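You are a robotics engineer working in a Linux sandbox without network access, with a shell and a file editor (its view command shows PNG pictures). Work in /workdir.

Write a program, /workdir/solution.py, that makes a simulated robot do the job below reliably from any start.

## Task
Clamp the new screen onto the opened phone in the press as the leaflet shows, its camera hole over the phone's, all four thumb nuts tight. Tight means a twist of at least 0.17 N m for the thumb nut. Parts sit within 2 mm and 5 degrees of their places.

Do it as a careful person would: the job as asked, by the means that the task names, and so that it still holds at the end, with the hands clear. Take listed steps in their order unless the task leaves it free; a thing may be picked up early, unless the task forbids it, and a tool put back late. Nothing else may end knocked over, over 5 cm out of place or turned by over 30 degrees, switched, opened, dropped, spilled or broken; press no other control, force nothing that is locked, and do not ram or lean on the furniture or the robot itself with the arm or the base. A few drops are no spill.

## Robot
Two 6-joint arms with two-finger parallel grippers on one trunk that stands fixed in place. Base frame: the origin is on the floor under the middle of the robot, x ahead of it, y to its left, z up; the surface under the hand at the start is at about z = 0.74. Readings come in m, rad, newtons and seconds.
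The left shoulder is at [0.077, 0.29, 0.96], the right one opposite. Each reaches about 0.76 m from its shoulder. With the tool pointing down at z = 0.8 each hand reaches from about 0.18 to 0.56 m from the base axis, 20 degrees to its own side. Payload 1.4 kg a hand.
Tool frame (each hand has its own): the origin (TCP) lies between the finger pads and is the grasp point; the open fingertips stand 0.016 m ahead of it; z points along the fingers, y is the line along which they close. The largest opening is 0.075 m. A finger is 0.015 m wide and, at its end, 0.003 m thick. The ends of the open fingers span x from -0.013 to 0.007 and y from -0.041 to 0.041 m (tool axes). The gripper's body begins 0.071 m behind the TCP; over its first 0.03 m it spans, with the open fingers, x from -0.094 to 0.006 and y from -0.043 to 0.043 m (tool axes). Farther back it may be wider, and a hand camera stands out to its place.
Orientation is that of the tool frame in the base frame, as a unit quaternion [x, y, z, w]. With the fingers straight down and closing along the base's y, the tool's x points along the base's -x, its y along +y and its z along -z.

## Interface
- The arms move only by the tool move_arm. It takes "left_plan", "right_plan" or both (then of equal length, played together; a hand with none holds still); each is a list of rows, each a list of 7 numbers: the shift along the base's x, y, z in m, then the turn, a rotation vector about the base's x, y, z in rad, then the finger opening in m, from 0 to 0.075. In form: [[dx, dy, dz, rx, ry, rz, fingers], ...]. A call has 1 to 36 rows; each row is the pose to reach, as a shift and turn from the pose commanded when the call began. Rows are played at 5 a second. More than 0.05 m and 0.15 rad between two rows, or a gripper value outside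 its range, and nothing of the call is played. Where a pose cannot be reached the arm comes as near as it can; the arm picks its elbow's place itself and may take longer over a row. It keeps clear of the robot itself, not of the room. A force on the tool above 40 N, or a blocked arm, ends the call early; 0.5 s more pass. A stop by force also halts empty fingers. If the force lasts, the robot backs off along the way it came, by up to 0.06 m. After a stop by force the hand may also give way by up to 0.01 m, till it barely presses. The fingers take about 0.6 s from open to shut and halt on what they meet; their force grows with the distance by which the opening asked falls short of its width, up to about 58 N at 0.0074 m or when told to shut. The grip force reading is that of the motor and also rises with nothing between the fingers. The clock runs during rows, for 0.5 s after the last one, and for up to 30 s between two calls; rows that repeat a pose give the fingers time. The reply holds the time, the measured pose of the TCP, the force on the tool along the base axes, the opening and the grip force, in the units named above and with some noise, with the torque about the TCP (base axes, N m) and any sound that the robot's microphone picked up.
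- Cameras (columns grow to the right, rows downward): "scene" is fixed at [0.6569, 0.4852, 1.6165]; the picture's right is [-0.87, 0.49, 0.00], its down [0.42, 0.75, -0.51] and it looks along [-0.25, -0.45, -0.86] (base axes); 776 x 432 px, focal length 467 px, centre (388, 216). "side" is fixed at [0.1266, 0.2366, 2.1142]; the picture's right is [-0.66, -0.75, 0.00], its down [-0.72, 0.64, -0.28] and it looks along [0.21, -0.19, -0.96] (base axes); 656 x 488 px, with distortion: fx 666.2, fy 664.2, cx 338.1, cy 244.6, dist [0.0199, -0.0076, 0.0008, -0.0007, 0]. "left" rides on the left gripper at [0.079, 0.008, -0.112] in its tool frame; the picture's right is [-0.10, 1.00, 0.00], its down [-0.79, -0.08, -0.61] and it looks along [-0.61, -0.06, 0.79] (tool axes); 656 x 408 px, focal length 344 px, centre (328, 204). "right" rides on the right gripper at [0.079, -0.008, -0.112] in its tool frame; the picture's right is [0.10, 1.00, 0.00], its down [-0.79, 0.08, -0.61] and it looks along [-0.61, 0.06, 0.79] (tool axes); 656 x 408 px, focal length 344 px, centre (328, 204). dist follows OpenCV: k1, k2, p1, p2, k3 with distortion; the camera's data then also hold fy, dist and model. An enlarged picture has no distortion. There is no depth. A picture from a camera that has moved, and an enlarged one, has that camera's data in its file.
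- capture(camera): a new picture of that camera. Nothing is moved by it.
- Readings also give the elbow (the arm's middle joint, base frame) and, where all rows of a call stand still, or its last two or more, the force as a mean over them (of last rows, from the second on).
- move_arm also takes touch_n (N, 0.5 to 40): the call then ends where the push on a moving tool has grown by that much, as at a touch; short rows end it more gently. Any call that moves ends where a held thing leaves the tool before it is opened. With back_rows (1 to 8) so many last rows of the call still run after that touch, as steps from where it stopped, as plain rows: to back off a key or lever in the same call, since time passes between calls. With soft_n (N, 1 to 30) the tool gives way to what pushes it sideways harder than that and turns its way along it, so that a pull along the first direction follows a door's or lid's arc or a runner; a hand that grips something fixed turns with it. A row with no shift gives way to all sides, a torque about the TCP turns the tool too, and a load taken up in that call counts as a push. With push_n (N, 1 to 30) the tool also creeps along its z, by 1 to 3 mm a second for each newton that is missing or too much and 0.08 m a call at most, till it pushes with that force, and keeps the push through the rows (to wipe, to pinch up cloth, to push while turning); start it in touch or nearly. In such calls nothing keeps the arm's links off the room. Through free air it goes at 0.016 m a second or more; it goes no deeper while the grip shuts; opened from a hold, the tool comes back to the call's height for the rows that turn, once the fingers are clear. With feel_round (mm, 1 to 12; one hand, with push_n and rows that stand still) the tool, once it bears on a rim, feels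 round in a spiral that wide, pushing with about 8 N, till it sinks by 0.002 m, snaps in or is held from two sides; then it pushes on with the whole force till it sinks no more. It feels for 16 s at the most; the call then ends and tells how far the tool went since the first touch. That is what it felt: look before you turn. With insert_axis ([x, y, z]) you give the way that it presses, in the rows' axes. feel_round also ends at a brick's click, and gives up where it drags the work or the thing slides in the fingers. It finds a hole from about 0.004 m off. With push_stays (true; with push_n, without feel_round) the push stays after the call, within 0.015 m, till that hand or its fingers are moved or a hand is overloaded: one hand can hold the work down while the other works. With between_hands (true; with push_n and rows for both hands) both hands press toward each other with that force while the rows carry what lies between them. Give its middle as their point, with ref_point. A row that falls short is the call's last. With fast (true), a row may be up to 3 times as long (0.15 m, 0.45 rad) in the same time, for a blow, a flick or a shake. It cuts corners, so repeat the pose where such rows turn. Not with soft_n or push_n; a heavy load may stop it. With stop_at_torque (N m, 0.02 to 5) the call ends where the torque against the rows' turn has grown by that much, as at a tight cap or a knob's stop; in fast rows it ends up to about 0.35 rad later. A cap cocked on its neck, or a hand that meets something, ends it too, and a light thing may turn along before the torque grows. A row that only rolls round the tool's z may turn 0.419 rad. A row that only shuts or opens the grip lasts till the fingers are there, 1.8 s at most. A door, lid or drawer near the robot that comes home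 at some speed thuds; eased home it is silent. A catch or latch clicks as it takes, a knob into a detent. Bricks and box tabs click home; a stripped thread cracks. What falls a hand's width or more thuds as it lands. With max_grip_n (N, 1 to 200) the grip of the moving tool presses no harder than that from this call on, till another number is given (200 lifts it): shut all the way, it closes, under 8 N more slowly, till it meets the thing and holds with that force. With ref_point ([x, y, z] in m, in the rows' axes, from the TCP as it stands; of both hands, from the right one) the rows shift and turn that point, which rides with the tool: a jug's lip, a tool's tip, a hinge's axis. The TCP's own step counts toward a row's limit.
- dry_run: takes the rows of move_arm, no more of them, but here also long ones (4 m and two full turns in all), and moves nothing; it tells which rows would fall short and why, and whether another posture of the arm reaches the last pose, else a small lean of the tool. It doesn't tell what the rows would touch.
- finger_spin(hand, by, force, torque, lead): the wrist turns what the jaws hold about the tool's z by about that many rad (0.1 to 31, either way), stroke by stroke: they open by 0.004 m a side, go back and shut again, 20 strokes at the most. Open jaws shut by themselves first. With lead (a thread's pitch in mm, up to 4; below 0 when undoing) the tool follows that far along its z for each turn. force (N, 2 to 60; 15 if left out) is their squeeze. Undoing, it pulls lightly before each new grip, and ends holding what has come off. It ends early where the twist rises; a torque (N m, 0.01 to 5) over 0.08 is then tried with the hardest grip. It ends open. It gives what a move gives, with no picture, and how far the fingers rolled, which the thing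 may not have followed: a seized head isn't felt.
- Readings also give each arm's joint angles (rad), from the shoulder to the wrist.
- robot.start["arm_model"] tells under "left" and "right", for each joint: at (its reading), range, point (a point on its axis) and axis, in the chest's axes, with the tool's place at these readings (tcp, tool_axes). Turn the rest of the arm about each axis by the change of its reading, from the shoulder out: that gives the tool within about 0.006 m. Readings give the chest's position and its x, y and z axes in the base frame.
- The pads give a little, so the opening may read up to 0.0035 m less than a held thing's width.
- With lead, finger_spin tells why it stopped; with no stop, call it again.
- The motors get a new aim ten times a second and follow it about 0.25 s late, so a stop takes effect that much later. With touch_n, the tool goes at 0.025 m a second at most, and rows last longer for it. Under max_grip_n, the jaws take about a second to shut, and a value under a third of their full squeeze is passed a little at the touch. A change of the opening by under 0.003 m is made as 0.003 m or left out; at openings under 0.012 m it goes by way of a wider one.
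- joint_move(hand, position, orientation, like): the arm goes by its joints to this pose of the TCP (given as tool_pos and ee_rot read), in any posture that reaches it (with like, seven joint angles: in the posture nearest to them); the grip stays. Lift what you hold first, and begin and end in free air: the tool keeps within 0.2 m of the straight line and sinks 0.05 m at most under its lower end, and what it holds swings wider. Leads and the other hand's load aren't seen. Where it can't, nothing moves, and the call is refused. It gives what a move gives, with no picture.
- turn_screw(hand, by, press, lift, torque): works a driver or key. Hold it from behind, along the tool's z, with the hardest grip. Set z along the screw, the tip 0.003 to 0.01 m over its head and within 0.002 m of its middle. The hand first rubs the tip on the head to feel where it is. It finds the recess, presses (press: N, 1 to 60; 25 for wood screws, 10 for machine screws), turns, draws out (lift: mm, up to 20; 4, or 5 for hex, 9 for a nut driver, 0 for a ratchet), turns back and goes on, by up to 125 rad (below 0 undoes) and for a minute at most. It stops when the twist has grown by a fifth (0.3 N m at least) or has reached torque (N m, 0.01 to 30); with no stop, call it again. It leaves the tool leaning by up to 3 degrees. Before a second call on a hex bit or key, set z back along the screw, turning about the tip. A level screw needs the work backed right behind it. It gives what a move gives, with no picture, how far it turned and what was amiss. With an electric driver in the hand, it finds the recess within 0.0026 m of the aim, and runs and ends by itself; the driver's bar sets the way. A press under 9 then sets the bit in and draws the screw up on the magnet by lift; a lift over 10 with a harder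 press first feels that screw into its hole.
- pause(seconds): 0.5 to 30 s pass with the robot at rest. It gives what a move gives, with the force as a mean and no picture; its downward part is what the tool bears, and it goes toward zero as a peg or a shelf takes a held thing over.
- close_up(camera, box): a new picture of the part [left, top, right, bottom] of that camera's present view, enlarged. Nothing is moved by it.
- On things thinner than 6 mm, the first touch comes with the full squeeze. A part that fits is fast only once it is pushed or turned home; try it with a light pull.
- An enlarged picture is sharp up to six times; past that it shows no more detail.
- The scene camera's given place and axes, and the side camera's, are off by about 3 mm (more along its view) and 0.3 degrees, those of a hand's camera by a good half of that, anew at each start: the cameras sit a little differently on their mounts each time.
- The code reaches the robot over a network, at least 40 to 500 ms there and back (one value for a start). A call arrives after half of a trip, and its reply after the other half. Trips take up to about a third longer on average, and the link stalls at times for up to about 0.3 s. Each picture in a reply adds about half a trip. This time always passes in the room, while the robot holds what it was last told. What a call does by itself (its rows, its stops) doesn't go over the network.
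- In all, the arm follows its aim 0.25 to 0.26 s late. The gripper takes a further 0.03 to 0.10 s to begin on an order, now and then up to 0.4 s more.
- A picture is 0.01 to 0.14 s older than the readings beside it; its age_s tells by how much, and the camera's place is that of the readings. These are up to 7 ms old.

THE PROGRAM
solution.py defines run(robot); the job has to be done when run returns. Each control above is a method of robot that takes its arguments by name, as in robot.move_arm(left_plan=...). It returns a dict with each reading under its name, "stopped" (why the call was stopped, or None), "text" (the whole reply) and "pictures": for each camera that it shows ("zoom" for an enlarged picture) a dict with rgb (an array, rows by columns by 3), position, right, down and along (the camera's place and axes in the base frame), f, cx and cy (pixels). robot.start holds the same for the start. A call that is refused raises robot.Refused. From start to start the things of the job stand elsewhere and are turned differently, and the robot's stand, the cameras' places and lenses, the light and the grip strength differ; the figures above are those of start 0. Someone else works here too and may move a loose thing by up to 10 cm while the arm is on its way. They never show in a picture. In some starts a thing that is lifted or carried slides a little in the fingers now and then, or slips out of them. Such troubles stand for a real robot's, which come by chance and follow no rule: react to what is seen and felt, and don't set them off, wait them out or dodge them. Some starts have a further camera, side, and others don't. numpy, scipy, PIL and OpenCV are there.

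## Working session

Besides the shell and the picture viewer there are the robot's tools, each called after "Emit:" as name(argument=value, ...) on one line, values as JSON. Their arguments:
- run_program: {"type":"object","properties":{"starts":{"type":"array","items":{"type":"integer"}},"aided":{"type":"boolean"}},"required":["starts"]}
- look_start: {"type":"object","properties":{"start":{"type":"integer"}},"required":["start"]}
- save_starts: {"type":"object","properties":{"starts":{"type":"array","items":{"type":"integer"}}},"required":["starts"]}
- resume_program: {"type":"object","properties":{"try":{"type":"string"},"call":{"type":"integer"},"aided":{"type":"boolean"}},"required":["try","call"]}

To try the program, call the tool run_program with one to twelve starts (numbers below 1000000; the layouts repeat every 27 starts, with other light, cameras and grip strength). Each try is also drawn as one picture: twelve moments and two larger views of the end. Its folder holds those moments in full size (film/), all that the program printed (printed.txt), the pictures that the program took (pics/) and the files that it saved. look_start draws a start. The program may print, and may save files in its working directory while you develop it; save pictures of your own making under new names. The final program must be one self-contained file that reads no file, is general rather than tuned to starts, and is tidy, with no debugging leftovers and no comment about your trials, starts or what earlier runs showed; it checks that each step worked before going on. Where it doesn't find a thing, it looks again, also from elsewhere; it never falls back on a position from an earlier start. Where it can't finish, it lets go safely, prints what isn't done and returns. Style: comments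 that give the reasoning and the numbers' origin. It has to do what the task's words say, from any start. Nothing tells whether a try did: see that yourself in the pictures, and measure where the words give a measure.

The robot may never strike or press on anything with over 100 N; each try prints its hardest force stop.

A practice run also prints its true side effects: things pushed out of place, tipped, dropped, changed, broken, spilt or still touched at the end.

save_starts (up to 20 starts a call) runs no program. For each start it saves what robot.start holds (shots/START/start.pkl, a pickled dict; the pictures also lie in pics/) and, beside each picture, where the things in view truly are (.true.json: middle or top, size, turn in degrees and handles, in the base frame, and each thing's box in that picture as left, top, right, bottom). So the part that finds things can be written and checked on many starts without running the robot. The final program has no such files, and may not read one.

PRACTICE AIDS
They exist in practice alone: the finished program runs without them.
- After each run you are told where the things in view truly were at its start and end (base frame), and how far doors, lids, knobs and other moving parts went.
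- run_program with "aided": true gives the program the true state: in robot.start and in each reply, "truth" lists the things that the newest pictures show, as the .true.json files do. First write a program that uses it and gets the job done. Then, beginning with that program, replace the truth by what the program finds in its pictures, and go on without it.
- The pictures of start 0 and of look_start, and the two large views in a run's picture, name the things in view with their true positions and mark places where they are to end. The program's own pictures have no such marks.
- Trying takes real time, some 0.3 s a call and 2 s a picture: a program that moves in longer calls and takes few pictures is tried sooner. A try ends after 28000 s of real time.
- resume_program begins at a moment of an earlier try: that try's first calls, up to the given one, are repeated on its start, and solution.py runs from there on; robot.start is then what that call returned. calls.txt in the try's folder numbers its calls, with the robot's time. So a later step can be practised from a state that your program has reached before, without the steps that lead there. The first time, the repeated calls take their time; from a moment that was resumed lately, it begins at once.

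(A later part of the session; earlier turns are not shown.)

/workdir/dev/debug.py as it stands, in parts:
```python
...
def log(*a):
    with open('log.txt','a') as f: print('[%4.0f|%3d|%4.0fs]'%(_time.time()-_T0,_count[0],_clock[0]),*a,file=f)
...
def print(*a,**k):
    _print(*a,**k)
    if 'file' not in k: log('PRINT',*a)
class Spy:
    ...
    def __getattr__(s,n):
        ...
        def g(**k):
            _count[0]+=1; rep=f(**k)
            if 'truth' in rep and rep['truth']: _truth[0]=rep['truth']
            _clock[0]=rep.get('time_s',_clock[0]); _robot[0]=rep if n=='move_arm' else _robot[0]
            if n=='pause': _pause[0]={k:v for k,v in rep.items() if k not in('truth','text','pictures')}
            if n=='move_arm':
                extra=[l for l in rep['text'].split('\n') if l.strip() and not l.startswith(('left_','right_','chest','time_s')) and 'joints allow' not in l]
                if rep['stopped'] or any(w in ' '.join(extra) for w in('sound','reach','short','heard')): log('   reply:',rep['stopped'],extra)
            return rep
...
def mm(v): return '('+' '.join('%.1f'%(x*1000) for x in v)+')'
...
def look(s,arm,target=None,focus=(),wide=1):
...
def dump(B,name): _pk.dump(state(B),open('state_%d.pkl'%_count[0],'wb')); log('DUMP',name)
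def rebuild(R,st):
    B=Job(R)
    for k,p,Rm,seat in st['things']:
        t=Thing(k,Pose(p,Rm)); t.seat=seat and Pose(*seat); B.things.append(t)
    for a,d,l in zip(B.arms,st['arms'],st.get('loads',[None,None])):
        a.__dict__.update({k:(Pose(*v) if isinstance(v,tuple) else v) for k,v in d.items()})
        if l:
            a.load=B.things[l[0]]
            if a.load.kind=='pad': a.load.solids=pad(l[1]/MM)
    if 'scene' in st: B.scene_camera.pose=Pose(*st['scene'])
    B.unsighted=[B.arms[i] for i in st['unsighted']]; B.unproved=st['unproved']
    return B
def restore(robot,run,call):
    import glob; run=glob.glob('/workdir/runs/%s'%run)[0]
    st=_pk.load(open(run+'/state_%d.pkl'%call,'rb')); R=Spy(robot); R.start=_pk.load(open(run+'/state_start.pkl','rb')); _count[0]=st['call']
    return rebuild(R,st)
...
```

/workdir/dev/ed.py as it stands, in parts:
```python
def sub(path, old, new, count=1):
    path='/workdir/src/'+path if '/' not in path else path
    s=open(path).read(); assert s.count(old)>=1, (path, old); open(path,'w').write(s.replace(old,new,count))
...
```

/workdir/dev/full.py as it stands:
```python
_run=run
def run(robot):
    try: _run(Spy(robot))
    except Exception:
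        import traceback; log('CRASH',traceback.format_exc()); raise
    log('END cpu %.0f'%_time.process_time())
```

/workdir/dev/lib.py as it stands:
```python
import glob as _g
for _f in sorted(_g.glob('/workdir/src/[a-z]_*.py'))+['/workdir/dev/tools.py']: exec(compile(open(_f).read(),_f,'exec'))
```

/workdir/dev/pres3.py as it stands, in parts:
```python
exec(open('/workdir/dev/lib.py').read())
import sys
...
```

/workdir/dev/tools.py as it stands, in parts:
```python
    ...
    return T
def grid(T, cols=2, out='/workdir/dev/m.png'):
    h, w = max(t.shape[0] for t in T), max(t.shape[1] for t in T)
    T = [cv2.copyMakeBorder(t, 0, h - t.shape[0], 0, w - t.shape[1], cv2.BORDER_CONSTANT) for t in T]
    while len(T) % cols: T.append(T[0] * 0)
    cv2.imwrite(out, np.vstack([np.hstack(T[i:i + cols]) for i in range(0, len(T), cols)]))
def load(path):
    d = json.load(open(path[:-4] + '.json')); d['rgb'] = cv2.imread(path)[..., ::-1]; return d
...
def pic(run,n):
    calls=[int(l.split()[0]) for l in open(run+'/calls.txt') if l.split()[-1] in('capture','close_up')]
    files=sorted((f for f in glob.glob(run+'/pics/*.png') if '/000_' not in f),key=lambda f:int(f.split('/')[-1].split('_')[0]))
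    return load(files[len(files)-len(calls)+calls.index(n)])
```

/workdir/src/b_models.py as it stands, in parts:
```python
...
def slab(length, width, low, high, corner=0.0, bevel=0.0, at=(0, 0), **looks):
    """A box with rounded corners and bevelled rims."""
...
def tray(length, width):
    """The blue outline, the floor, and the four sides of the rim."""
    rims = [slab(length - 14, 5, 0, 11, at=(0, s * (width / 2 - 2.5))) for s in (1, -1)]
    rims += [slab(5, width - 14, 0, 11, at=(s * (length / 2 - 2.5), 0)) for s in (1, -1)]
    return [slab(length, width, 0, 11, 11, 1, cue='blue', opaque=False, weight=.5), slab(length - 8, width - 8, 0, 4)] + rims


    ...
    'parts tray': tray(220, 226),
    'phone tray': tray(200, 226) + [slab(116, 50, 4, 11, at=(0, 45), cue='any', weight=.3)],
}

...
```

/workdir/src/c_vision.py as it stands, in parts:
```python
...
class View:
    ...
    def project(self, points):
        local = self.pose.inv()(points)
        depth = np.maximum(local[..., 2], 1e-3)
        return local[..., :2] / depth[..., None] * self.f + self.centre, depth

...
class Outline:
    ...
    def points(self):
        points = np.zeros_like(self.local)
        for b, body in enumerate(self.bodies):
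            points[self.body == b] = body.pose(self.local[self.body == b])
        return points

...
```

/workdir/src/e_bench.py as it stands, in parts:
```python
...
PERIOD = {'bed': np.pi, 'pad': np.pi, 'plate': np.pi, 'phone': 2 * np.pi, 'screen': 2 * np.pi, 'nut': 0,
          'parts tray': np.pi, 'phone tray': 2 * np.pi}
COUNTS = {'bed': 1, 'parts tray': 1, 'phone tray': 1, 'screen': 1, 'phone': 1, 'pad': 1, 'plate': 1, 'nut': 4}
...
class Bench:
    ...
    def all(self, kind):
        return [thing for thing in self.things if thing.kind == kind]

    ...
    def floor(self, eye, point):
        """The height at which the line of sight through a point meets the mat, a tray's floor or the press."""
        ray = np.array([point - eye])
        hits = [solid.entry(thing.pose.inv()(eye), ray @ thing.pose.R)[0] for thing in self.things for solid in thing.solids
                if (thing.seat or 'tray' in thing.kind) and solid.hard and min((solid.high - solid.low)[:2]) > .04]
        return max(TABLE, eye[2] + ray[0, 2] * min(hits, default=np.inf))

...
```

```bash
cd /workdir && python3 - <<'EOF'
exec(open('/workdir/dev/ed.py').read())
sub('b_models.py', """    'phone tray': tray(200, 226) + [slab(116, 50, 4, 11, at=(0, 45), cue='any', weight=.3)],
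""", """    # One half of this tray has a low block, which hardly shows; so both halves are taken to have it.
    'phone tray': tray(200, 226) + [slab(116, 50, 4, 11, at=(0, y)) for y in (45, -45)],
""")
sub('e_bench.py', "'phone tray': 2 * np.pi}", "'phone tray': np.pi}")
sub('e_bench.py', "min((solid.high - solid.low)[:2]) > .04]", "min((solid.high - solid.low)[:2]) > .055]")
sub('b_models.py', "slab(116, 50, 4, 11, at=(0, y))", "slab(116, 50, 4, 11, at=(0, y), opaque=False, hard=True)")
EOF
export OMP_NUM_THREADS=1; (python3 dev/pres3.py 0 & python3 dev/pres3.py 1; wait) | cut -c1-100; dev/build.sh dev/full.py
```

```text
10 cam 4.8 bed 0.98/1.64 par 0.97/1.59 (0.52/0.89) pho 0.97/1.50 (0.73/1.18) scr 0.99/1.87 (0.83/1.4
0 cam -0.9 bed 0.88/1.47 (0.33/0.51) par 0.97/1.48 (0.97/1.48) pho 0.97/1.40 (0.73/1.14) scr 0.99/1.
12 cam 8.1 bed 0.99/1.53 par 0.97/1.62 (0.49/0.89) pho 0.98/1.54 scr 0.99/1.85 (0.73/1.27) pho 0.99/
11 cam -6.9 bed 0.99/1.63 par 0.97/1.68 (0.49/0.88) pho 0.97/1.59 scr 0.99/1.88 (0.83/1.53) pho 0.99
14 cam 9.2 bed 0.95/1.47 (0.33/0.58) par 0.97/1.53 (0.52/0.84) pho 0.97/1.43 (0.74/1.14) scr 0.99/1.
13 cam -1.7 bed 0.99/1.70 !!par 0.97/1.69 (0.49/0.89) pho 0.96/1.63 scr 0.99/1.87 (0.85/1.51) pho 0.
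3 cam -0.3 bed 0.95/1.67 par 0.96/1.59 (0.50/0.89) pho 0.98/1.72 scr 0.99/1.88 (0.84/1.47) pho 0.99/
15 cam -4.8 bed 0.99/1.65 par 0.97/1.65 (0.60/1.00) pho 0.97/1.63 scr 0.93/1.72 (0.74/1.32) pho 0.97
6 cam -3.8 bed 0.99/1.71 !!par 0.97/1.68 (0.72/1.04) pho 0.98/1.66 scr 0.99/1.82 (0.85/1.44) pho 0.9
4 cam 4.3 bed 0.99/1.67 par 0.97/1.68 (0.49/0.88) pho 0.97/1.63 scr 0.99/1.85 (0.85/1.50) pho 0.99/1
9 cam -9.5 bed 0.95/1.46 (0.39/0.67) par 0.97/1.53 (0.49/0.85) pho 0.97/1.57 scr 0.99/1.84 (0.80/1.4
8 cam -0.3 bed 0.99/1.74 par 0.97/1.74 (0.50/0.90) pho 0.97/1.67 scr 0.99/1.85 (0.83/1.45) pho 0.98/
```

Emit:
run_program(starts=[0,4,5,6,8,10,12,14,15,18], aided=true)

```text
start 0: the program ran to its end; ended at 1605 s after 954 calls; force stops 0; side effects: none; picture: runs/039_start0/film.png
truly, at the start (base frame, m): red press pad middle [0.515, -0.192, 0.748], turned -95.0 degrees; gold opened phone middle [0.535, 0.25, 0.748], turned -84.0 degrees; white-rimmed screen middle [0.53, 0.26, 0.754], turned -175.0 degrees; clear press plate middle [0.525, -0.085, 0.762], turned -95.0 degrees; thumb nut middle [0.426, -0.033, 0.751], turned -95.0 degrees; thumb nut middle [0.421, -0.085, 0.751], turned -95.0 degrees; thumb nut middle [0.416, -0.137, 0.751], turned -95.0 degrees; thumb nut middle [0.411, -0.188, 0.751], turned -95.0 degrees; screen press bed middle [0.51, 0.09, 0.769], turned -90.0 degrees; blue parts tray middle [0.53, 0.296, 0.745], turned -84.0 degrees; blue parts tray middle [0.497, -0.118, 0.745], turned -95.0 degrees
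truly, at the end (base frame, m): red press pad middle [0.51, 0.09, 0.758], turned -90.0 degrees; gold opened phone middle [0.51, 0.09, 0.766], turned -90.0 degrees; white-rimmed screen middle [0.51, 0.09, 0.772], turned -90.0 degrees; clear press plate middle [0.51, 0.09, 0.792], turned -90.0 degrees; thumb nut middle [0.468, 0.14, 0.793], turned -84.0 degrees; thumb nut middle [0.552, 0.04, 0.793], turned -135.0 degrees; thumb nut middle [0.468, 0.04, 0.793], turned -131.0 degrees; thumb nut middle [0.552, 0.14, 0.793], turned -89.0 degrees; blue parts tray middle [0.53, 0.296, 0.745], turned -84.0 degrees
Trouble in setting on nut 3: the left arm stopped: stopped in row 6 (left hand): the held thing left the tool; the commanded pose is now the measured one.
The screen is clamped on and all four nuts are tight.

start 4: the program ran to its end; ended at 1643 s after 884 calls; force stops 0; side effects: none; picture: runs/039_start4/film.png
truly, at the start (base frame, m): red press pad middle [0.526, -0.24, 0.748], turned -84.0 degrees; gold opened phone middle [0.477, 0.195, 0.748], turned -93.0 degrees; white-rimmed screen middle [0.446, 0.247, 0.754], turned -159.0 degrees; clear press plate middle [0.514, -0.133, 0.762], turned -84.0 degrees; thumb nut middle [0.407, -0.102, 0.751], turned -84.0 degrees; thumb nut middle [0.412, -0.154, 0.751], turned -84.0 degrees; thumb nut middle [0.418, -0.206, 0.751], turned -84.0 degrees; thumb nut middle [0.423, -0.257, 0.751], turned -84.0 degrees; screen press bed middle [0.51, 0.04, 0.769], turned -90.0 degrees; blue parts tray middle [0.479, 0.241, 0.745], turned -93.0 degrees; blue parts tray middle [0.494, -0.171, 0.745], turned -84.0 degrees
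truly, at the end (base frame, m): red press pad middle [0.51, 0.04, 0.758], turned -90.0 degrees; gold opened phone middle [0.51, 0.04, 0.766], turned -90.0 degrees; white-rimmed screen middle [0.51, 0.04, 0.772], turned -90.0 degrees; clear press plate middle [0.51, 0.04, 0.792], turned -90.0 degrees; thumb nut middle [0.468, 0.09, 0.793], turned -98.0 degrees; thumb nut middle [0.552, -0.01, 0.793], turned -142.0 degrees; thumb nut middle [0.468, -0.01, 0.793], turned -97.0 degrees; thumb nut middle [0.552, 0.09, 0.793], turned -39.0 degrees; blue parts tray middle [0.479, 0.241, 0.745], turned -93.0 degrees; blue parts tray middle [0.494, -0.171, 0.745], turned -84.0 degrees
The screen is clamped on and all four nuts are tight.

start 5: the program ran to its end; ended at 1545 s after 987 calls; force stops 0; side effects: none; picture: runs/039_start5/film.png
truly, at the start (base frame, m): red press pad middle [0.564, -0.246, 0.748], turned -93.0 degrees; gold opened phone middle [0.57, 0.196, 0.748], turned -89.0 degrees; white-rimmed screen middle [0.612, 0.316, 0.752], turned -69.0 degrees; clear press plate middle [0.569, -0.139, 0.762], turned -93.0 degrees; thumb nut middle [0.468, -0.091, 0.751], turned -93.0 degrees; thumb nut middle [0.465, -0.143, 0.751], turned -93.0 degrees; thumb nut middle [0.462, -0.195, 0.751], turned -93.0 degrees; thumb nut middle [0.46, -0.247, 0.751], turned -93.0 degrees; screen press bed middle [0.56, 0.04, 0.769], turned -90.0 degrees; blue parts tray middle [0.543, -0.173, 0.745], turned -93.0 degrees; blue parts tray middle [0.569, 0.242, 0.745], turned -89.0 degrees
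truly, at the end (base frame, m): red press pad middle [0.559, 0.04, 0.758], turned -90.0 degrees; gold opened phone middle [0.56, 0.04, 0.766], turned -90.0 degrees; white-rimmed screen middle [0.56, 0.04, 0.772], turned -90.0 degrees; clear press plate middle [0.559, 0.04, 0.792], turned -90.0 degrees; thumb nut middle [0.518, 0.09, 0.793], turned -119.0 degrees; thumb nut middle [0.518, -0.01, 0.793], turned -120.0 degrees; thumb nut middle [0.602, 0.09, 0.793], turned -123.0 degrees; thumb nut middle [0.602, -0.01, 0.793], turned -103.0 degrees; blue parts tray middle [0.569, 0.242, 0.745], turned -89.0 degrees; blue parts tray middle [0.543, -0.173, 0.745], turned -93.0 degrees
Trouble in laying in the plate: the right camera does not show the plate where it was.
The screen is clamped on and all four nuts are tight.

start 6: the program ran to its end; ended at 1552 s after 915 calls; force stops 0; side effects: none; picture: runs/039_start6/film.png
truly, at the start (base frame, m): red press pad middle [0.585, -0.279, 0.748], turned -88.0 degrees; gold opened phone middle [0.536, 0.171, 0.748], turned -84.0 degrees; white-rimmed screen middle [0.507, 0.194, 0.754], turned 37.0 degrees; clear press plate middle [0.581, -0.171, 0.762], turned -88.0 degrees; thumb nut middle [0.476, -0.133, 0.751], turned -88.0 degrees; thumb nut middle [0.478, -0.185, 0.751], turned -88.0 degrees; thumb nut middle [0.479, -0.237, 0.751], turned -88.0 degrees; thumb nut middle [0.481, -0.289, 0.751], turned -88.0 degrees; screen press bed middle [0.56, -0.01, 0.769], turned -90.0 degrees; blue parts tray middle [0.531, 0.217, 0.745], turned -84.0 degrees
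truly, at the end (base frame, m): red press pad middle [0.56, -0.01, 0.758], turned -90.0 degrees; gold opened phone middle [0.56, -0.011, 0.766], turned -90.0 degrees; white-rimmed screen middle [0.56, -0.011, 0.772], turned -90.0 degrees; clear press plate middle [0.56, -0.011, 0.792], turned -90.0 degrees; thumb nut middle [0.602, 0.04, 0.793], turned -138.0 degrees; thumb nut middle [0.518, -0.06, 0.793], turned -106.0 degrees; thumb nut middle [0.518, 0.04, 0.793], turned -101.0 degrees; thumb nut middle [0.602, -0.06, 0.793], turned 166.0 degrees; blue parts tray middle [0.531, 0.217, 0.745], turned -84.0 degrees
The screen is clamped on and all four nuts are tight.

start 8: the program ran to its end; ended at 907 s after 948 calls; force stops 0; side effects: none; picture: runs/039_start8/film.png
truly, at the start (base frame, m): red press pad middle [0.594, -0.198, 0.748], turned -81.0 degrees; gold opened phone middle [0.556, 0.295, 0.748], turned -85.0 degrees; white-rimmed screen middle [0.587, 0.273, 0.754], turned -51.0 degrees; clear press plate middle [0.577, -0.091, 0.762], turned -81.0 degrees; thumb nut middle [0.468, -0.066, 0.751], turned -81.0 degrees; thumb nut middle [0.476, -0.117, 0.751], turned -81.0 degrees; thumb nut middle [0.484, -0.169, 0.751], turned -81.0 degrees; thumb nut middle [0.492, -0.22, 0.751], turned -81.0 degrees; screen press bed middle [0.56, 0.09, 0.769], turned -90.0 degrees; blue parts tray middle [0.552, 0.341, 0.745], turned -85.0 degrees; blue parts tray middle [0.558, -0.131, 0.745], turned -81.0 degrees
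truly, at the end (base frame, m): red press pad middle [0.56, 0.09, 0.758], turned 90.0 degrees; gold opened phone middle [0.56, 0.09, 0.766], turned -90.0 degrees; white-rimmed screen middle [0.56, 0.09, 0.772], turned -90.0 degrees; clear press plate middle [0.36, 0.061, 0.758], turned -10.0 degrees; thumb nut middle [0.468, -0.066, 0.751], turned -81.0 degrees; thumb nut middle [0.476, -0.117, 0.751], turned -81.0 degrees; thumb nut middle [0.484, -0.169, 0.751], turned -81.0 degrees; thumb nut middle [0.492, -0.22, 0.751], turned -81.0 degrees; blue parts tray middle [0.552, 0.341, 0.745], turned -85.0 degrees
Trouble in laying in the plate: the left camera does not show the plate where it was.
Trouble in laying in the plate: the left camera does not show the plate where it was.
Trouble in laying in the plate: the left camera does not show the plate where it was.
Trouble in laying in the plate: the left camera does not show the plate where it was.
Trouble in laying in the plate: the left camera does not show the plate where it was.
Trouble in laying in the plate: the left camera does not show the plate where it was.
Trouble in laying in the plate: the left camera does not show the plate where it was.
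Not done: laying in the plate, setting on nut 1, setting on nut 2, setting on nut 3, setting on nut 4, running down nut 1, running down nut 2, running down nut 3, running down nut 4, tightening nut 1, tightening nut 2, tightening nut 3, tightening nut 4.

start 10: the program ran to its end; ended at 1380 s after 896 calls; force stops 0; side effects: none; picture: runs/039_start10/film.png
truly, at the start (base frame, m): red press pad middle [0.535, -0.392, 0.748], turned -90.0 degrees; gold opened phone middle [0.523, 0.055, 0.748], turned -90.0 degrees; white-rimmed screen middle [0.455, 0.099, 0.754], turned 13.0 degrees; clear press plate middle [0.535, -0.284, 0.762], turned -90.0 degrees; thumb nut middle [0.431, -0.242, 0.751], turned -90.0 degrees; thumb nut middle [0.431, -0.294, 0.751], turned -90.0 degrees; thumb nut middle [0.431, -0.346, 0.751], turned -90.0 degrees; thumb nut middle [0.431, -0.398, 0.751], turned -90.0 degrees; blue parts tray middle [0.51, -0.32, 0.745], turned -90.0 degrees; blue parts tray middle [0.522, 0.101, 0.745], turned -90.0 degrees; screen press bed middle [0.51, -0.11, 0.769], turned -90.0 degrees
truly, at the end (base frame, m): red press pad middle [0.51, -0.11, 0.758], turned -90.0 degrees; gold opened phone middle [0.51, -0.11, 0.766], turned -90.0 degrees; white-rimmed screen middle [0.51, -0.11, 0.772], turned -90.0 degrees; clear press plate middle [0.51, -0.109, 0.792], turned -90.0 degrees; thumb nut middle [0.468, -0.16, 0.793], turned 144.0 degrees; thumb nut middle [0.552, -0.06, 0.793], turned -166.0 degrees; thumb nut middle [0.552, -0.16, 0.793], turned -113.0 degrees; thumb nut middle [0.468, -0.06, 0.793], turned -93.0 degrees; blue parts tray middle [0.51, -0.32, 0.745], turned -90.0 degrees
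Trouble in laying in the plate: the right camera does not show the plate where it was.
The screen is clamped on and all four nuts are tight.

start 12: the program ran to its end; ended at 2003 s after 1199 calls; force stops 0; side effects: none; picture: runs/039_start12/film.png
truly, at the start (base frame, m): red press pad middle [0.568, -0.244, 0.748], turned -97.0 degrees; gold opened phone middle [0.529, 0.232, 0.748], turned -116.0 degrees; white-rimmed screen middle [0.582, 0.29, 0.753], turned -10.0 degrees; clear press plate middle [0.581, -0.137, 0.762], turned -97.0 degrees; thumb nut middle [0.483, -0.083, 0.751], turned -97.0 degrees; thumb nut middle [0.476, -0.135, 0.751], turned -97.0 degrees; thumb nut middle [0.47, -0.186, 0.751], turned -97.0 degrees; thumb nut middle [0.464, -0.238, 0.751], turned -97.0 degrees; blue parts tray middle [0.552, -0.17, 0.745], turned -97.0 degrees; screen press bed middle [0.56, 0.04, 0.769], turned -90.0 degrees; blue parts tray middle [0.55, 0.273, 0.745], turned -116.0 degrees
truly, at the end (base frame, m): red press pad middle [0.555, 0.046, 0.758], turned -85.0 degrees; gold opened phone middle [0.556, 0.046, 0.766], turned -86.0 degrees; white-rimmed screen middle [0.555, 0.045, 0.772], turned -86.0 degrees; clear press plate middle [0.555, 0.045, 0.792], turned -86.0 degrees; thumb nut middle [0.51, 0.092, 0.793], turned -170.0 degrees; thumb nut middle [0.601, -0.001, 0.793], turned -110.0 degrees; thumb nut middle [0.517, -0.007, 0.793], turned -134.0 degrees; thumb nut middle [0.593, 0.099, 0.793], turned -175.0 degrees; blue parts tray middle [0.549, 0.273, 0.745], turned -116.0 degrees
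Trouble in laying in the plate: the right camera does not show the plate where it was.
The screen is clamped on and all four nuts are tight.

start 14: the program ran to its end; ended at 1935 s after 1032 calls; force stops 0; side effects: none; picture: runs/039_start14/film.png
truly, at the start (base frame, m): red press pad middle [0.584, -0.292, 0.748], turned -92.0 degrees; gold opened phone middle [0.53, 0.181, 0.748], turned -96.0 degrees; white-rimmed screen middle [0.489, 0.24, 0.754], turned -52.0 degrees; clear press plate middle [0.588, -0.184, 0.762], turned -92.0 degrees; thumb nut middle [0.486, -0.138, 0.751], turned -92.0 degrees; thumb nut middle [0.484, -0.19, 0.751], turned -92.0 degrees; thumb nut middle [0.482, -0.242, 0.751], turned -92.0 degrees; thumb nut middle [0.479, -0.294, 0.751], turned -92.0 degrees; blue parts tray middle [0.562, -0.219, 0.745], turned -92.0 degrees; screen press bed middle [0.56, -0.01, 0.769], turned -90.0 degrees; blue parts tray middle [0.534, 0.226, 0.745], turned -96.0 degrees
truly, at the end (base frame, m): red press pad middle [0.56, -0.01, 0.758], turned -90.0 degrees; gold opened phone middle [0.56, -0.01, 0.766], turned -90.0 degrees; white-rimmed screen middle [0.56, -0.01, 0.772], turned -90.0 degrees; clear press plate middle [0.56, -0.011, 0.792], turned -90.0 degrees; thumb nut middle [0.602, 0.04, 0.793], turned -143.0 degrees; thumb nut middle [0.518, -0.06, 0.793], turned -81.0 degrees; thumb nut middle [0.602, -0.06, 0.793], turned -109.0 degrees; thumb nut middle [0.518, 0.04, 0.793], turned -130.0 degrees; blue parts tray middle [0.534, 0.226, 0.745], turned -95.0 degrees; blue parts tray middle [0.562, -0.219, 0.745], turned -92.0 degrees
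Trouble in laying in the phone: the left arm stopped: stopped in row 5 (left hand): the held thing left the tool; the commanded pose is now the measured one.
Trouble in laying in the plate: the right camera does not show the plate where it was.
Trouble in setting on nut 2: the right camera does not show the nut where it was.
Trouble in setting on nut 4: the right arm stopped: stopped in row 6 (right hand): the held thing left the tool; the commanded pose is now the measured one.
The screen is clamped on and all four nuts are tight.

start 15: the program ran to its end; ended at 1535 s after 923 calls; force stops 0; side effects: none; picture: runs/039_start15/film.png
truly, at the start (base frame, m): red press pad middle [0.534, -0.24, 0.748], turned -88.0 degrees; gold opened phone middle [0.442, 0.177, 0.748], turned -93.0 degrees; white-rimmed screen middle [0.501, 0.269, 0.752], turned -14.0 degrees; clear press plate middle [0.531, -0.132, 0.762], turned -88.0 degrees; thumb nut middle [0.426, -0.093, 0.751], turned -88.0 degrees; thumb nut middle [0.428, -0.145, 0.751], turned -88.0 degrees; thumb nut middle [0.429, -0.197, 0.751], turned -88.0 degrees; thumb nut middle [0.431, -0.249, 0.751], turned -88.0 degrees; blue parts tray middle [0.507, -0.169, 0.745], turned -88.0 degrees; screen press bed middle [0.51, 0.04, 0.769], turned -90.0 degrees; blue parts tray middle [0.466, 0.251, 0.745], turned -91.0 degrees
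truly, at the end (base frame, m): red press pad middle [0.51, 0.04, 0.758], turned -90.0 degrees; gold opened phone middle [0.51, 0.04, 0.766], turned -90.0 degrees; white-rimmed screen middle [0.509, 0.04, 0.772], turned -90.0 degrees; clear press plate middle [0.509, 0.04, 0.792], turned -90.0 degrees; thumb nut middle [0.552, 0.09, 0.793], turned -137.0 degrees; thumb nut middle [0.468, -0.01, 0.793], turned -141.0 degrees; thumb nut middle [0.552, -0.01, 0.793], turned -113.0 degrees; thumb nut middle [0.468, 0.09, 0.793], turned -90.0 degrees; blue parts tray middle [0.467, 0.251, 0.745], turned -91.0 degrees; blue parts tray middle [0.507, -0.169, 0.745], turned -88.0 degrees
Trouble in laying in the plate: the right camera does not show the plate where it was.
The screen is clamped on and all four nuts are tight.

start 18: the program ran to its end; ended at 2033 s after 1543 calls; force stops 1, the hardest at 40 N; side effects: none; picture: runs/039_start18/film.png
truly, at the start (base frame, m): red press pad middle [0.581, -0.394, 0.748], turned -78.0 degrees; gold opened phone middle [0.543, 0.078, 0.748], turned -84.0 degrees; white-rimmed screen middle [0.506, 0.093, 0.754], turned 104.0 degrees; clear press plate middle [0.559, -0.288, 0.762], turned -78.0 degrees; thumb nut middle [0.449, -0.268, 0.751], turned -78.0 degrees; thumb nut middle [0.459, -0.319, 0.751], turned -78.0 degrees; thumb nut middle [0.47, -0.37, 0.751], turned -78.0 degrees; thumb nut middle [0.48, -0.421, 0.751], turned -78.0 degrees; screen press bed middle [0.56, -0.11, 0.769], turned -90.0 degrees; blue parts tray middle [0.539, 0.124, 0.745], turned -84.0 degrees
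truly, at the end (base frame, m): red press pad middle [0.559, -0.111, 0.758], turned -90.0 degrees; gold opened phone middle [0.559, -0.111, 0.766], turned -90.0 degrees; white-rimmed screen middle [0.56, -0.11, 0.772], turned -91.0 degrees; clear press plate middle [0.56, -0.11, 0.792], turned -91.0 degrees; thumb nut middle [0.602, -0.061, 0.793], turned -112.0 degrees; thumb nut middle [0.601, -0.161, 0.793], turned -96.0 degrees; thumb nut middle [0.517, -0.16, 0.793], turned -84.0 degrees; thumb nut middle [0.518, -0.06, 0.793], turned -145.0 degrees; blue parts tray middle [0.542, -0.328, 0.745], turned -78.0 degrees
Trouble in laying in the plate: the right camera does not show the plate where it was.
Trouble in setting on nut 3: the right camera does not show the nut where it was.
Trouble in setting on nut 3: the right camera does not show the nut where it was.
Trouble in setting on nut 4: the nut does not go down in the press.
Trouble in setting on nut 4: the right arm stopped: stopped in row 3 (right hand): the force on the tool passed its limit at 40 N (the readings are from after the stop); the commanded pose is now the measured one.
The screen is clamped on and all four nuts are tight.
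```

```bash
cd /workdir; for s in 5 8 10 12 14 15 18; do echo "== $s"; grep -B3 -m1 "PRINT Trouble in laying in the plate" runs/039_start$s/log.txt | grep -v TROUBLE | head -2 | sed 's/surp.*err ([^)]*)([^)]*)//' | cut -c1-200; done; grep -h END runs/039*/log.txt | tr '\n' ' '
```

```text
== 5
[ 479|328| 371s] look r  all 0.79/0.48  bed:0.87 parts:0.87 phone:0.90 scree:0.97 plate:0.55  2.2s
[ 482|330| 373s] look r W all 0.80/0.50  bed:0.87 parts:0.87 phone:0.90 scree:0.96 plate:0.57  2.7s
== 8
[ 414|280| 348s] look l  all 0.62/0.37  parts:0.89 *plate:0.46 nut:0.82 nut:0.81 nut:0.81 nut:0.89  2.0s
[ 416|282| 350s] look l W all 0.69/0.39  bed:0.91 parts:0.91 *plate:0.48 nut:0.81 nut:0.67 nut:0.71 nut:0.78  2.1s
== 10
[ 424|297| 347s] look r  all 0.78/0.51  bed:0.84 parts:0.90 phone:0.92 scree:0.98 plate:0.54  1.7s
[ 426|299| 348s] look r W all 0.81/0.53  bed:0.89 parts:0.89 phone:0.91 scree:0.97 plate:0.58  2.2s
== 12
[ 442|288| 402s] look r  all 0.77/0.43  bed:0.80 parts:0.88 phone:0.87 scree:0.97 plate:0.57  2.1s
[ 444|290| 404s] look r W all 0.80/0.46  bed:0.83 parts:0.88 phone:0.88 scree:0.96 plate:0.59  2.7s
== 14
[ 518|314| 477s] look r  all 0.76/0.44  bed:0.90 parts:0.89 phone:0.88 scree:0.97 plate:0.48  2.8s
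[ 521|316| 479s] look r W all 0.80/0.47  bed:0.93 parts:0.88 phone:0.87 scree:0.96 plate:0.54  2.7s
== 15
[ 437|301| 377s] look r  all 0.78/0.47  bed:0.86 parts:0.90 phone:0.89 plate:0.54 scree:0.98  2.2s
[ 440|303| 378s] look r W all 0.82/0.50  bed:0.90 parts:0.89 phone:0.88 plate:0.60 scree:0.97  2.5s
== 18
[ 388|271| 326s] look r  all 0.77/0.53  bed:0.89 parts:0.86 phone:0.89 scree:0.97 plate:0.52  1.9s
[ 390|273| 328s] look r W all 0.78/0.54  bed:0.91 parts:0.86 phone:0.88 scree:0.97 plate:0.52  1.9s
[1923|954|1605s] END cpu 93 [1691|896|1380s] END cpu 86 [2391|1199|2002s] END cpu 113 [2142|1032|1935s] END cpu 97 [1823|923|1535s] END cpu 88 [2493|1543|2033s] END cpu 116 [1942|884|1642s] END cpu 84 [1954|987|1545s] END cpu 89 [1847|915|1552s] END cpu 82 [1241|948| 907s] END cpu 153 
```

```bash
cd /workdir && cat > dev/vv.py <<'EOF'
import sys,glob,cv2,numpy as np
# vv.py batch start:call start:call ...
T=[]
for a in sys.argv[2:]:
    s,n=a.split(':'); f=glob.glob('/workdir/runs/%s_start%s/v*.jpg'%(sys.argv[1],s))
    p=min(f,key=lambda x:abs(int(x.split('/v')[-1].split('_')[0])-int(n))); im=cv2.resize(cv2.imread(p),(656,408)); cv2.putText(im,s+' '+p.split('/')[-1][:-4],(4,400),0,.5,(0,255,255),1); T.append(im)
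if len(T)%2 and len(T)>1: T.append(T[0]*0)
cv2.imwrite('/workdir/dev/m.png',T[0] if len(T)==1 else np.vstack([np.hstack(T[i:i+2]) for i in range(0,len(T),2)]))
EOF
python3 dev/vv.py 039 5:328 8:280 14:314 18:271
```

```text
(no output)
```

View /workdir/dev/m.png

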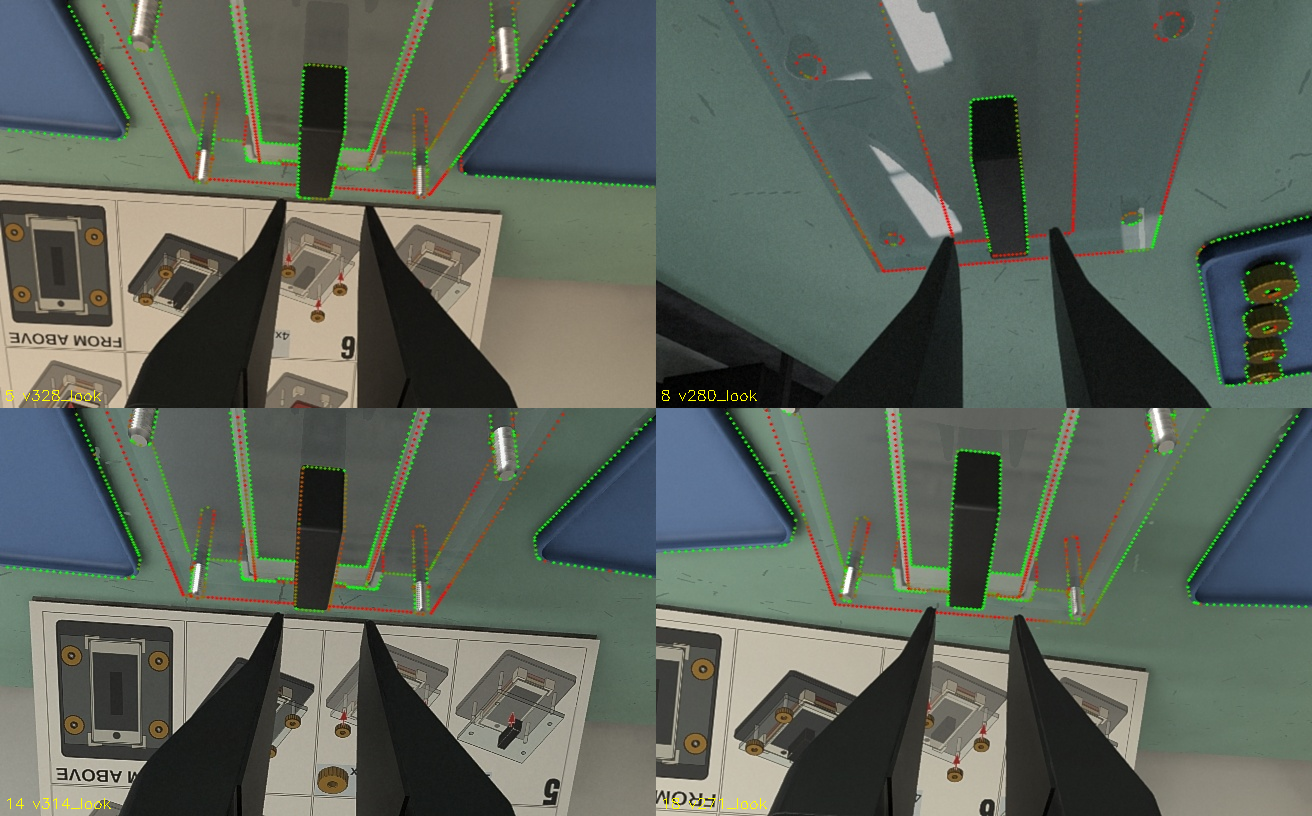

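```bash
cd /workdir && cat > dev/rl.py <<'EOF'
# offline replay of recorded looks
exec(open('/workdir/dev/lib.py').read())
_d=open('/workdir/dev/debug.py').read(); import pickle as _pk
exec(_d[_d.index('def rebuild'):_d.index('def restore')]); exec(_d[_d.index('def mm('):_d.index('_judge=')])
def looks(run):
    out=[]
    with open(run+'/looks.pkl','rb') as f:
        while True:
            try: out.append(pickle.load(f))
            except EOFError: return out
_starts={}
class Rep:
    def __init__(s,run,st):
        if run not in _starts: _starts[run]=pickle.load(open(run+'/state_start.pkl','rb'))
        s.start,s.run,s.st=_starts[run],run,st
    def pause(s,**k): return s.st['pause']
    def capture(s,camera): return {'pictures':{camera:pic(s.run,s.st['call'])}}
    def close_up(s,camera,box): return {'pictures':{'zoom':pic(s.run,s.st['call'])}}
FITS=[]; _fit0=fit
def fit(view,bodies,hiding=(),widths=(6,3,1.5),spacing=4.0):
    o=_fit0(view,bodies,hiding,widths,spacing)
    if spacing<=4: FITS.append(o)
    return o
def setup(run,st):
    B=rebuild(Rep(run,st),st); a,t,f,w=st['look']
    return B,B.arms[a],(None if t is None else B.things[t]),[B.things[i] for i in f],w
def replay(run,st):
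    B,arm,t,f,w=setup(run,st); del FITS[:]
    return B,arm,t,B.look(arm,t,f,w)
EOF
cat > dev/cl1.py <<'EOF'
exec(open('/workdir/dev/rl.py').read())
import sys
D=[]
for run in sorted(glob.glob('/workdir/runs/039_*'))[int(sys.argv[1])::2]:
    L=[st for st in looks(run) if any(l and st['things'][l[0]][0]=='plate' for l in st['loads']) or (st['look'][1] is not None and st['things'][st['look'][1]][0]=='plate')]
    L=L[:12]+[st for st in looks(run) if any(t[0]=='plate' and t[3] for t in st['things'])][:40:8]
    for st in L:
        B,arm,t,shown=replay(run,st); pl=B.all('plate')[0]
        for o in FITS:
            if pl in o.bodies:
                m=(o.body==o.bodies.index(pl))&(o.solid==2); p=o.view.project(o.points())[0][m]; n=o.normal[m]
                if not m.any(): continue
                smp=lambda k:cv2.remap(cv2.blur(o.view.rgb,(3,3)),(p+k*n)[None].astype(np.float32),None,cv2.INTER_LINEAR,borderMode=cv2.BORDER_REPLICATE)[0]
                a,b=np.log(smp(-5)+12),np.log(smp(5)+12)
                D.append((int(run.split('start')[1]),a,b))
pickle.dump(D,open('dev/cl_%s.pkl'%sys.argv[1],'wb'))
EOF
export OMP_NUM_THREADS=1; (python3 dev/cl1.py 0 & python3 dev/cl1.py 1; wait); python3 - <<'EOF'
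import pickle,numpy as np
np.set_printoptions(precision=2,suppress=True,linewidth=200)
D=pickle.load(open('/workdir/dev/cl_0.pkl','rb'))+pickle.load(open('/workdir/dev/cl_1.pkl','rb'))
for s in sorted({d[0] for d in D}):
    a=np.vstack([d[1] for d in D if d[0]==s]); b=np.vstack([d[2] for d in D if d[0]==s]); st=a-b
    blue=b[:,2]-b[:,1]>.18; green=(b[:,1]-b[:,0]>.09)&~blue; grey=~blue&~green
    print(s,*['%s n%d out%s step%s mad%s'%(n,m.sum(),(np.exp(np.median(b[m],0))-12).round(),np.median(st[m],0),np.median(abs(st[m]-np.median(st[m],0)),0)[:1]) for n,m in(('B',blue),('G',green),('K',grey))])
EOF
```

```text
0 B n594 out[ 66.  82. 107.] step[ 0.26  0.14 -0.01] mad[0.13] G n707 out[ 85. 101. 101.] step[0.09 0.02 0.05] mad[0.12] K n664 out[88. 92. 87.] step[0.1  0.09 0.09] mad[0.1]
4 B n634 out[ 69.  88. 116.] step[ 0.25  0.14 -0.01] mad[0.11] G n980 out[ 83.  98. 100.] step[0.13 0.07 0.07] mad[0.08] K n828 out[119. 126. 113.] step[0.05 0.05 0.05] mad[0.17]
5 B n565 out[67. 78. 97.] step[ 0.26  0.15 -0.01] mad[0.14] G n835 out[ 96. 110.  97.] step[0.07 0.01 0.02] mad[0.12] K n1095 out[82. 85. 81.] step[0.12 0.09 0.07] mad[0.09]
6 B n571 out[ 66.  82. 106.] step[ 0.21  0.1  -0.06] mad[0.12] G n976 out[ 83. 100.  93.] step[0.09 0.03 0.04] mad[0.1] K n832 out[84. 89. 85.] step[0.11 0.09 0.09] mad[0.1]
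8 B n663 out[ 75.  94. 121.] step[0.25 0.18 0.08] mad[0.11] G n1222 out[ 97. 120. 113.] step[ 0.01 -0.02  0.01] mad[0.13] K n10 out[87. 93. 98.] step[0.06 0.09 0.1 ] mad[0.02]
10 B n1048 out[56. 72. 96.] step[0.31 0.19 0.03] mad[0.12] G n1178 out[ 84. 100.  93.] step[0.06 0.01 0.05] mad[0.1] K n434 out[128. 136. 129.] step[-0.01 -0.02 -0.02] mad[0.2]
12 B n731 out[ 64.  83. 112.] step[0.19 0.12 0.03] mad[0.08] G n1040 out[76. 91. 90.] step[0.07 0.03 0.05] mad[0.07] K n469 out[128. 128. 125.] step[-0.16 -0.1  -0.09] mad[0.18]
14 B n556 out[ 62.  80. 106.] step[0.3  0.18 0.05] mad[0.17] G n911 out[79. 95. 94.] step[0.11 0.06 0.08] mad[0.09] K n495 out[101. 100.  94.] step[0.09 0.07 0.08] mad[0.19]
15 B n743 out[ 77.  92. 116.] step[ 0.22  0.12 -0.03] mad[0.11] G n901 out[ 99. 113. 105.] step[0.07 0.02 0.05] mad[0.09] K n980 out[87. 90. 85.] step[0.15 0.12 0.11] mad[0.08]
18 B n555 out[ 69.  88. 113.] step[0.29 0.19 0.07] mad[0.17] G n941 out[ 95. 113. 102.] step[0.06 0.01 0.06] mad[0.08] K n228 out[144. 155. 144.] step[ 0.02  0.   -0.01] mad[0.2]
```

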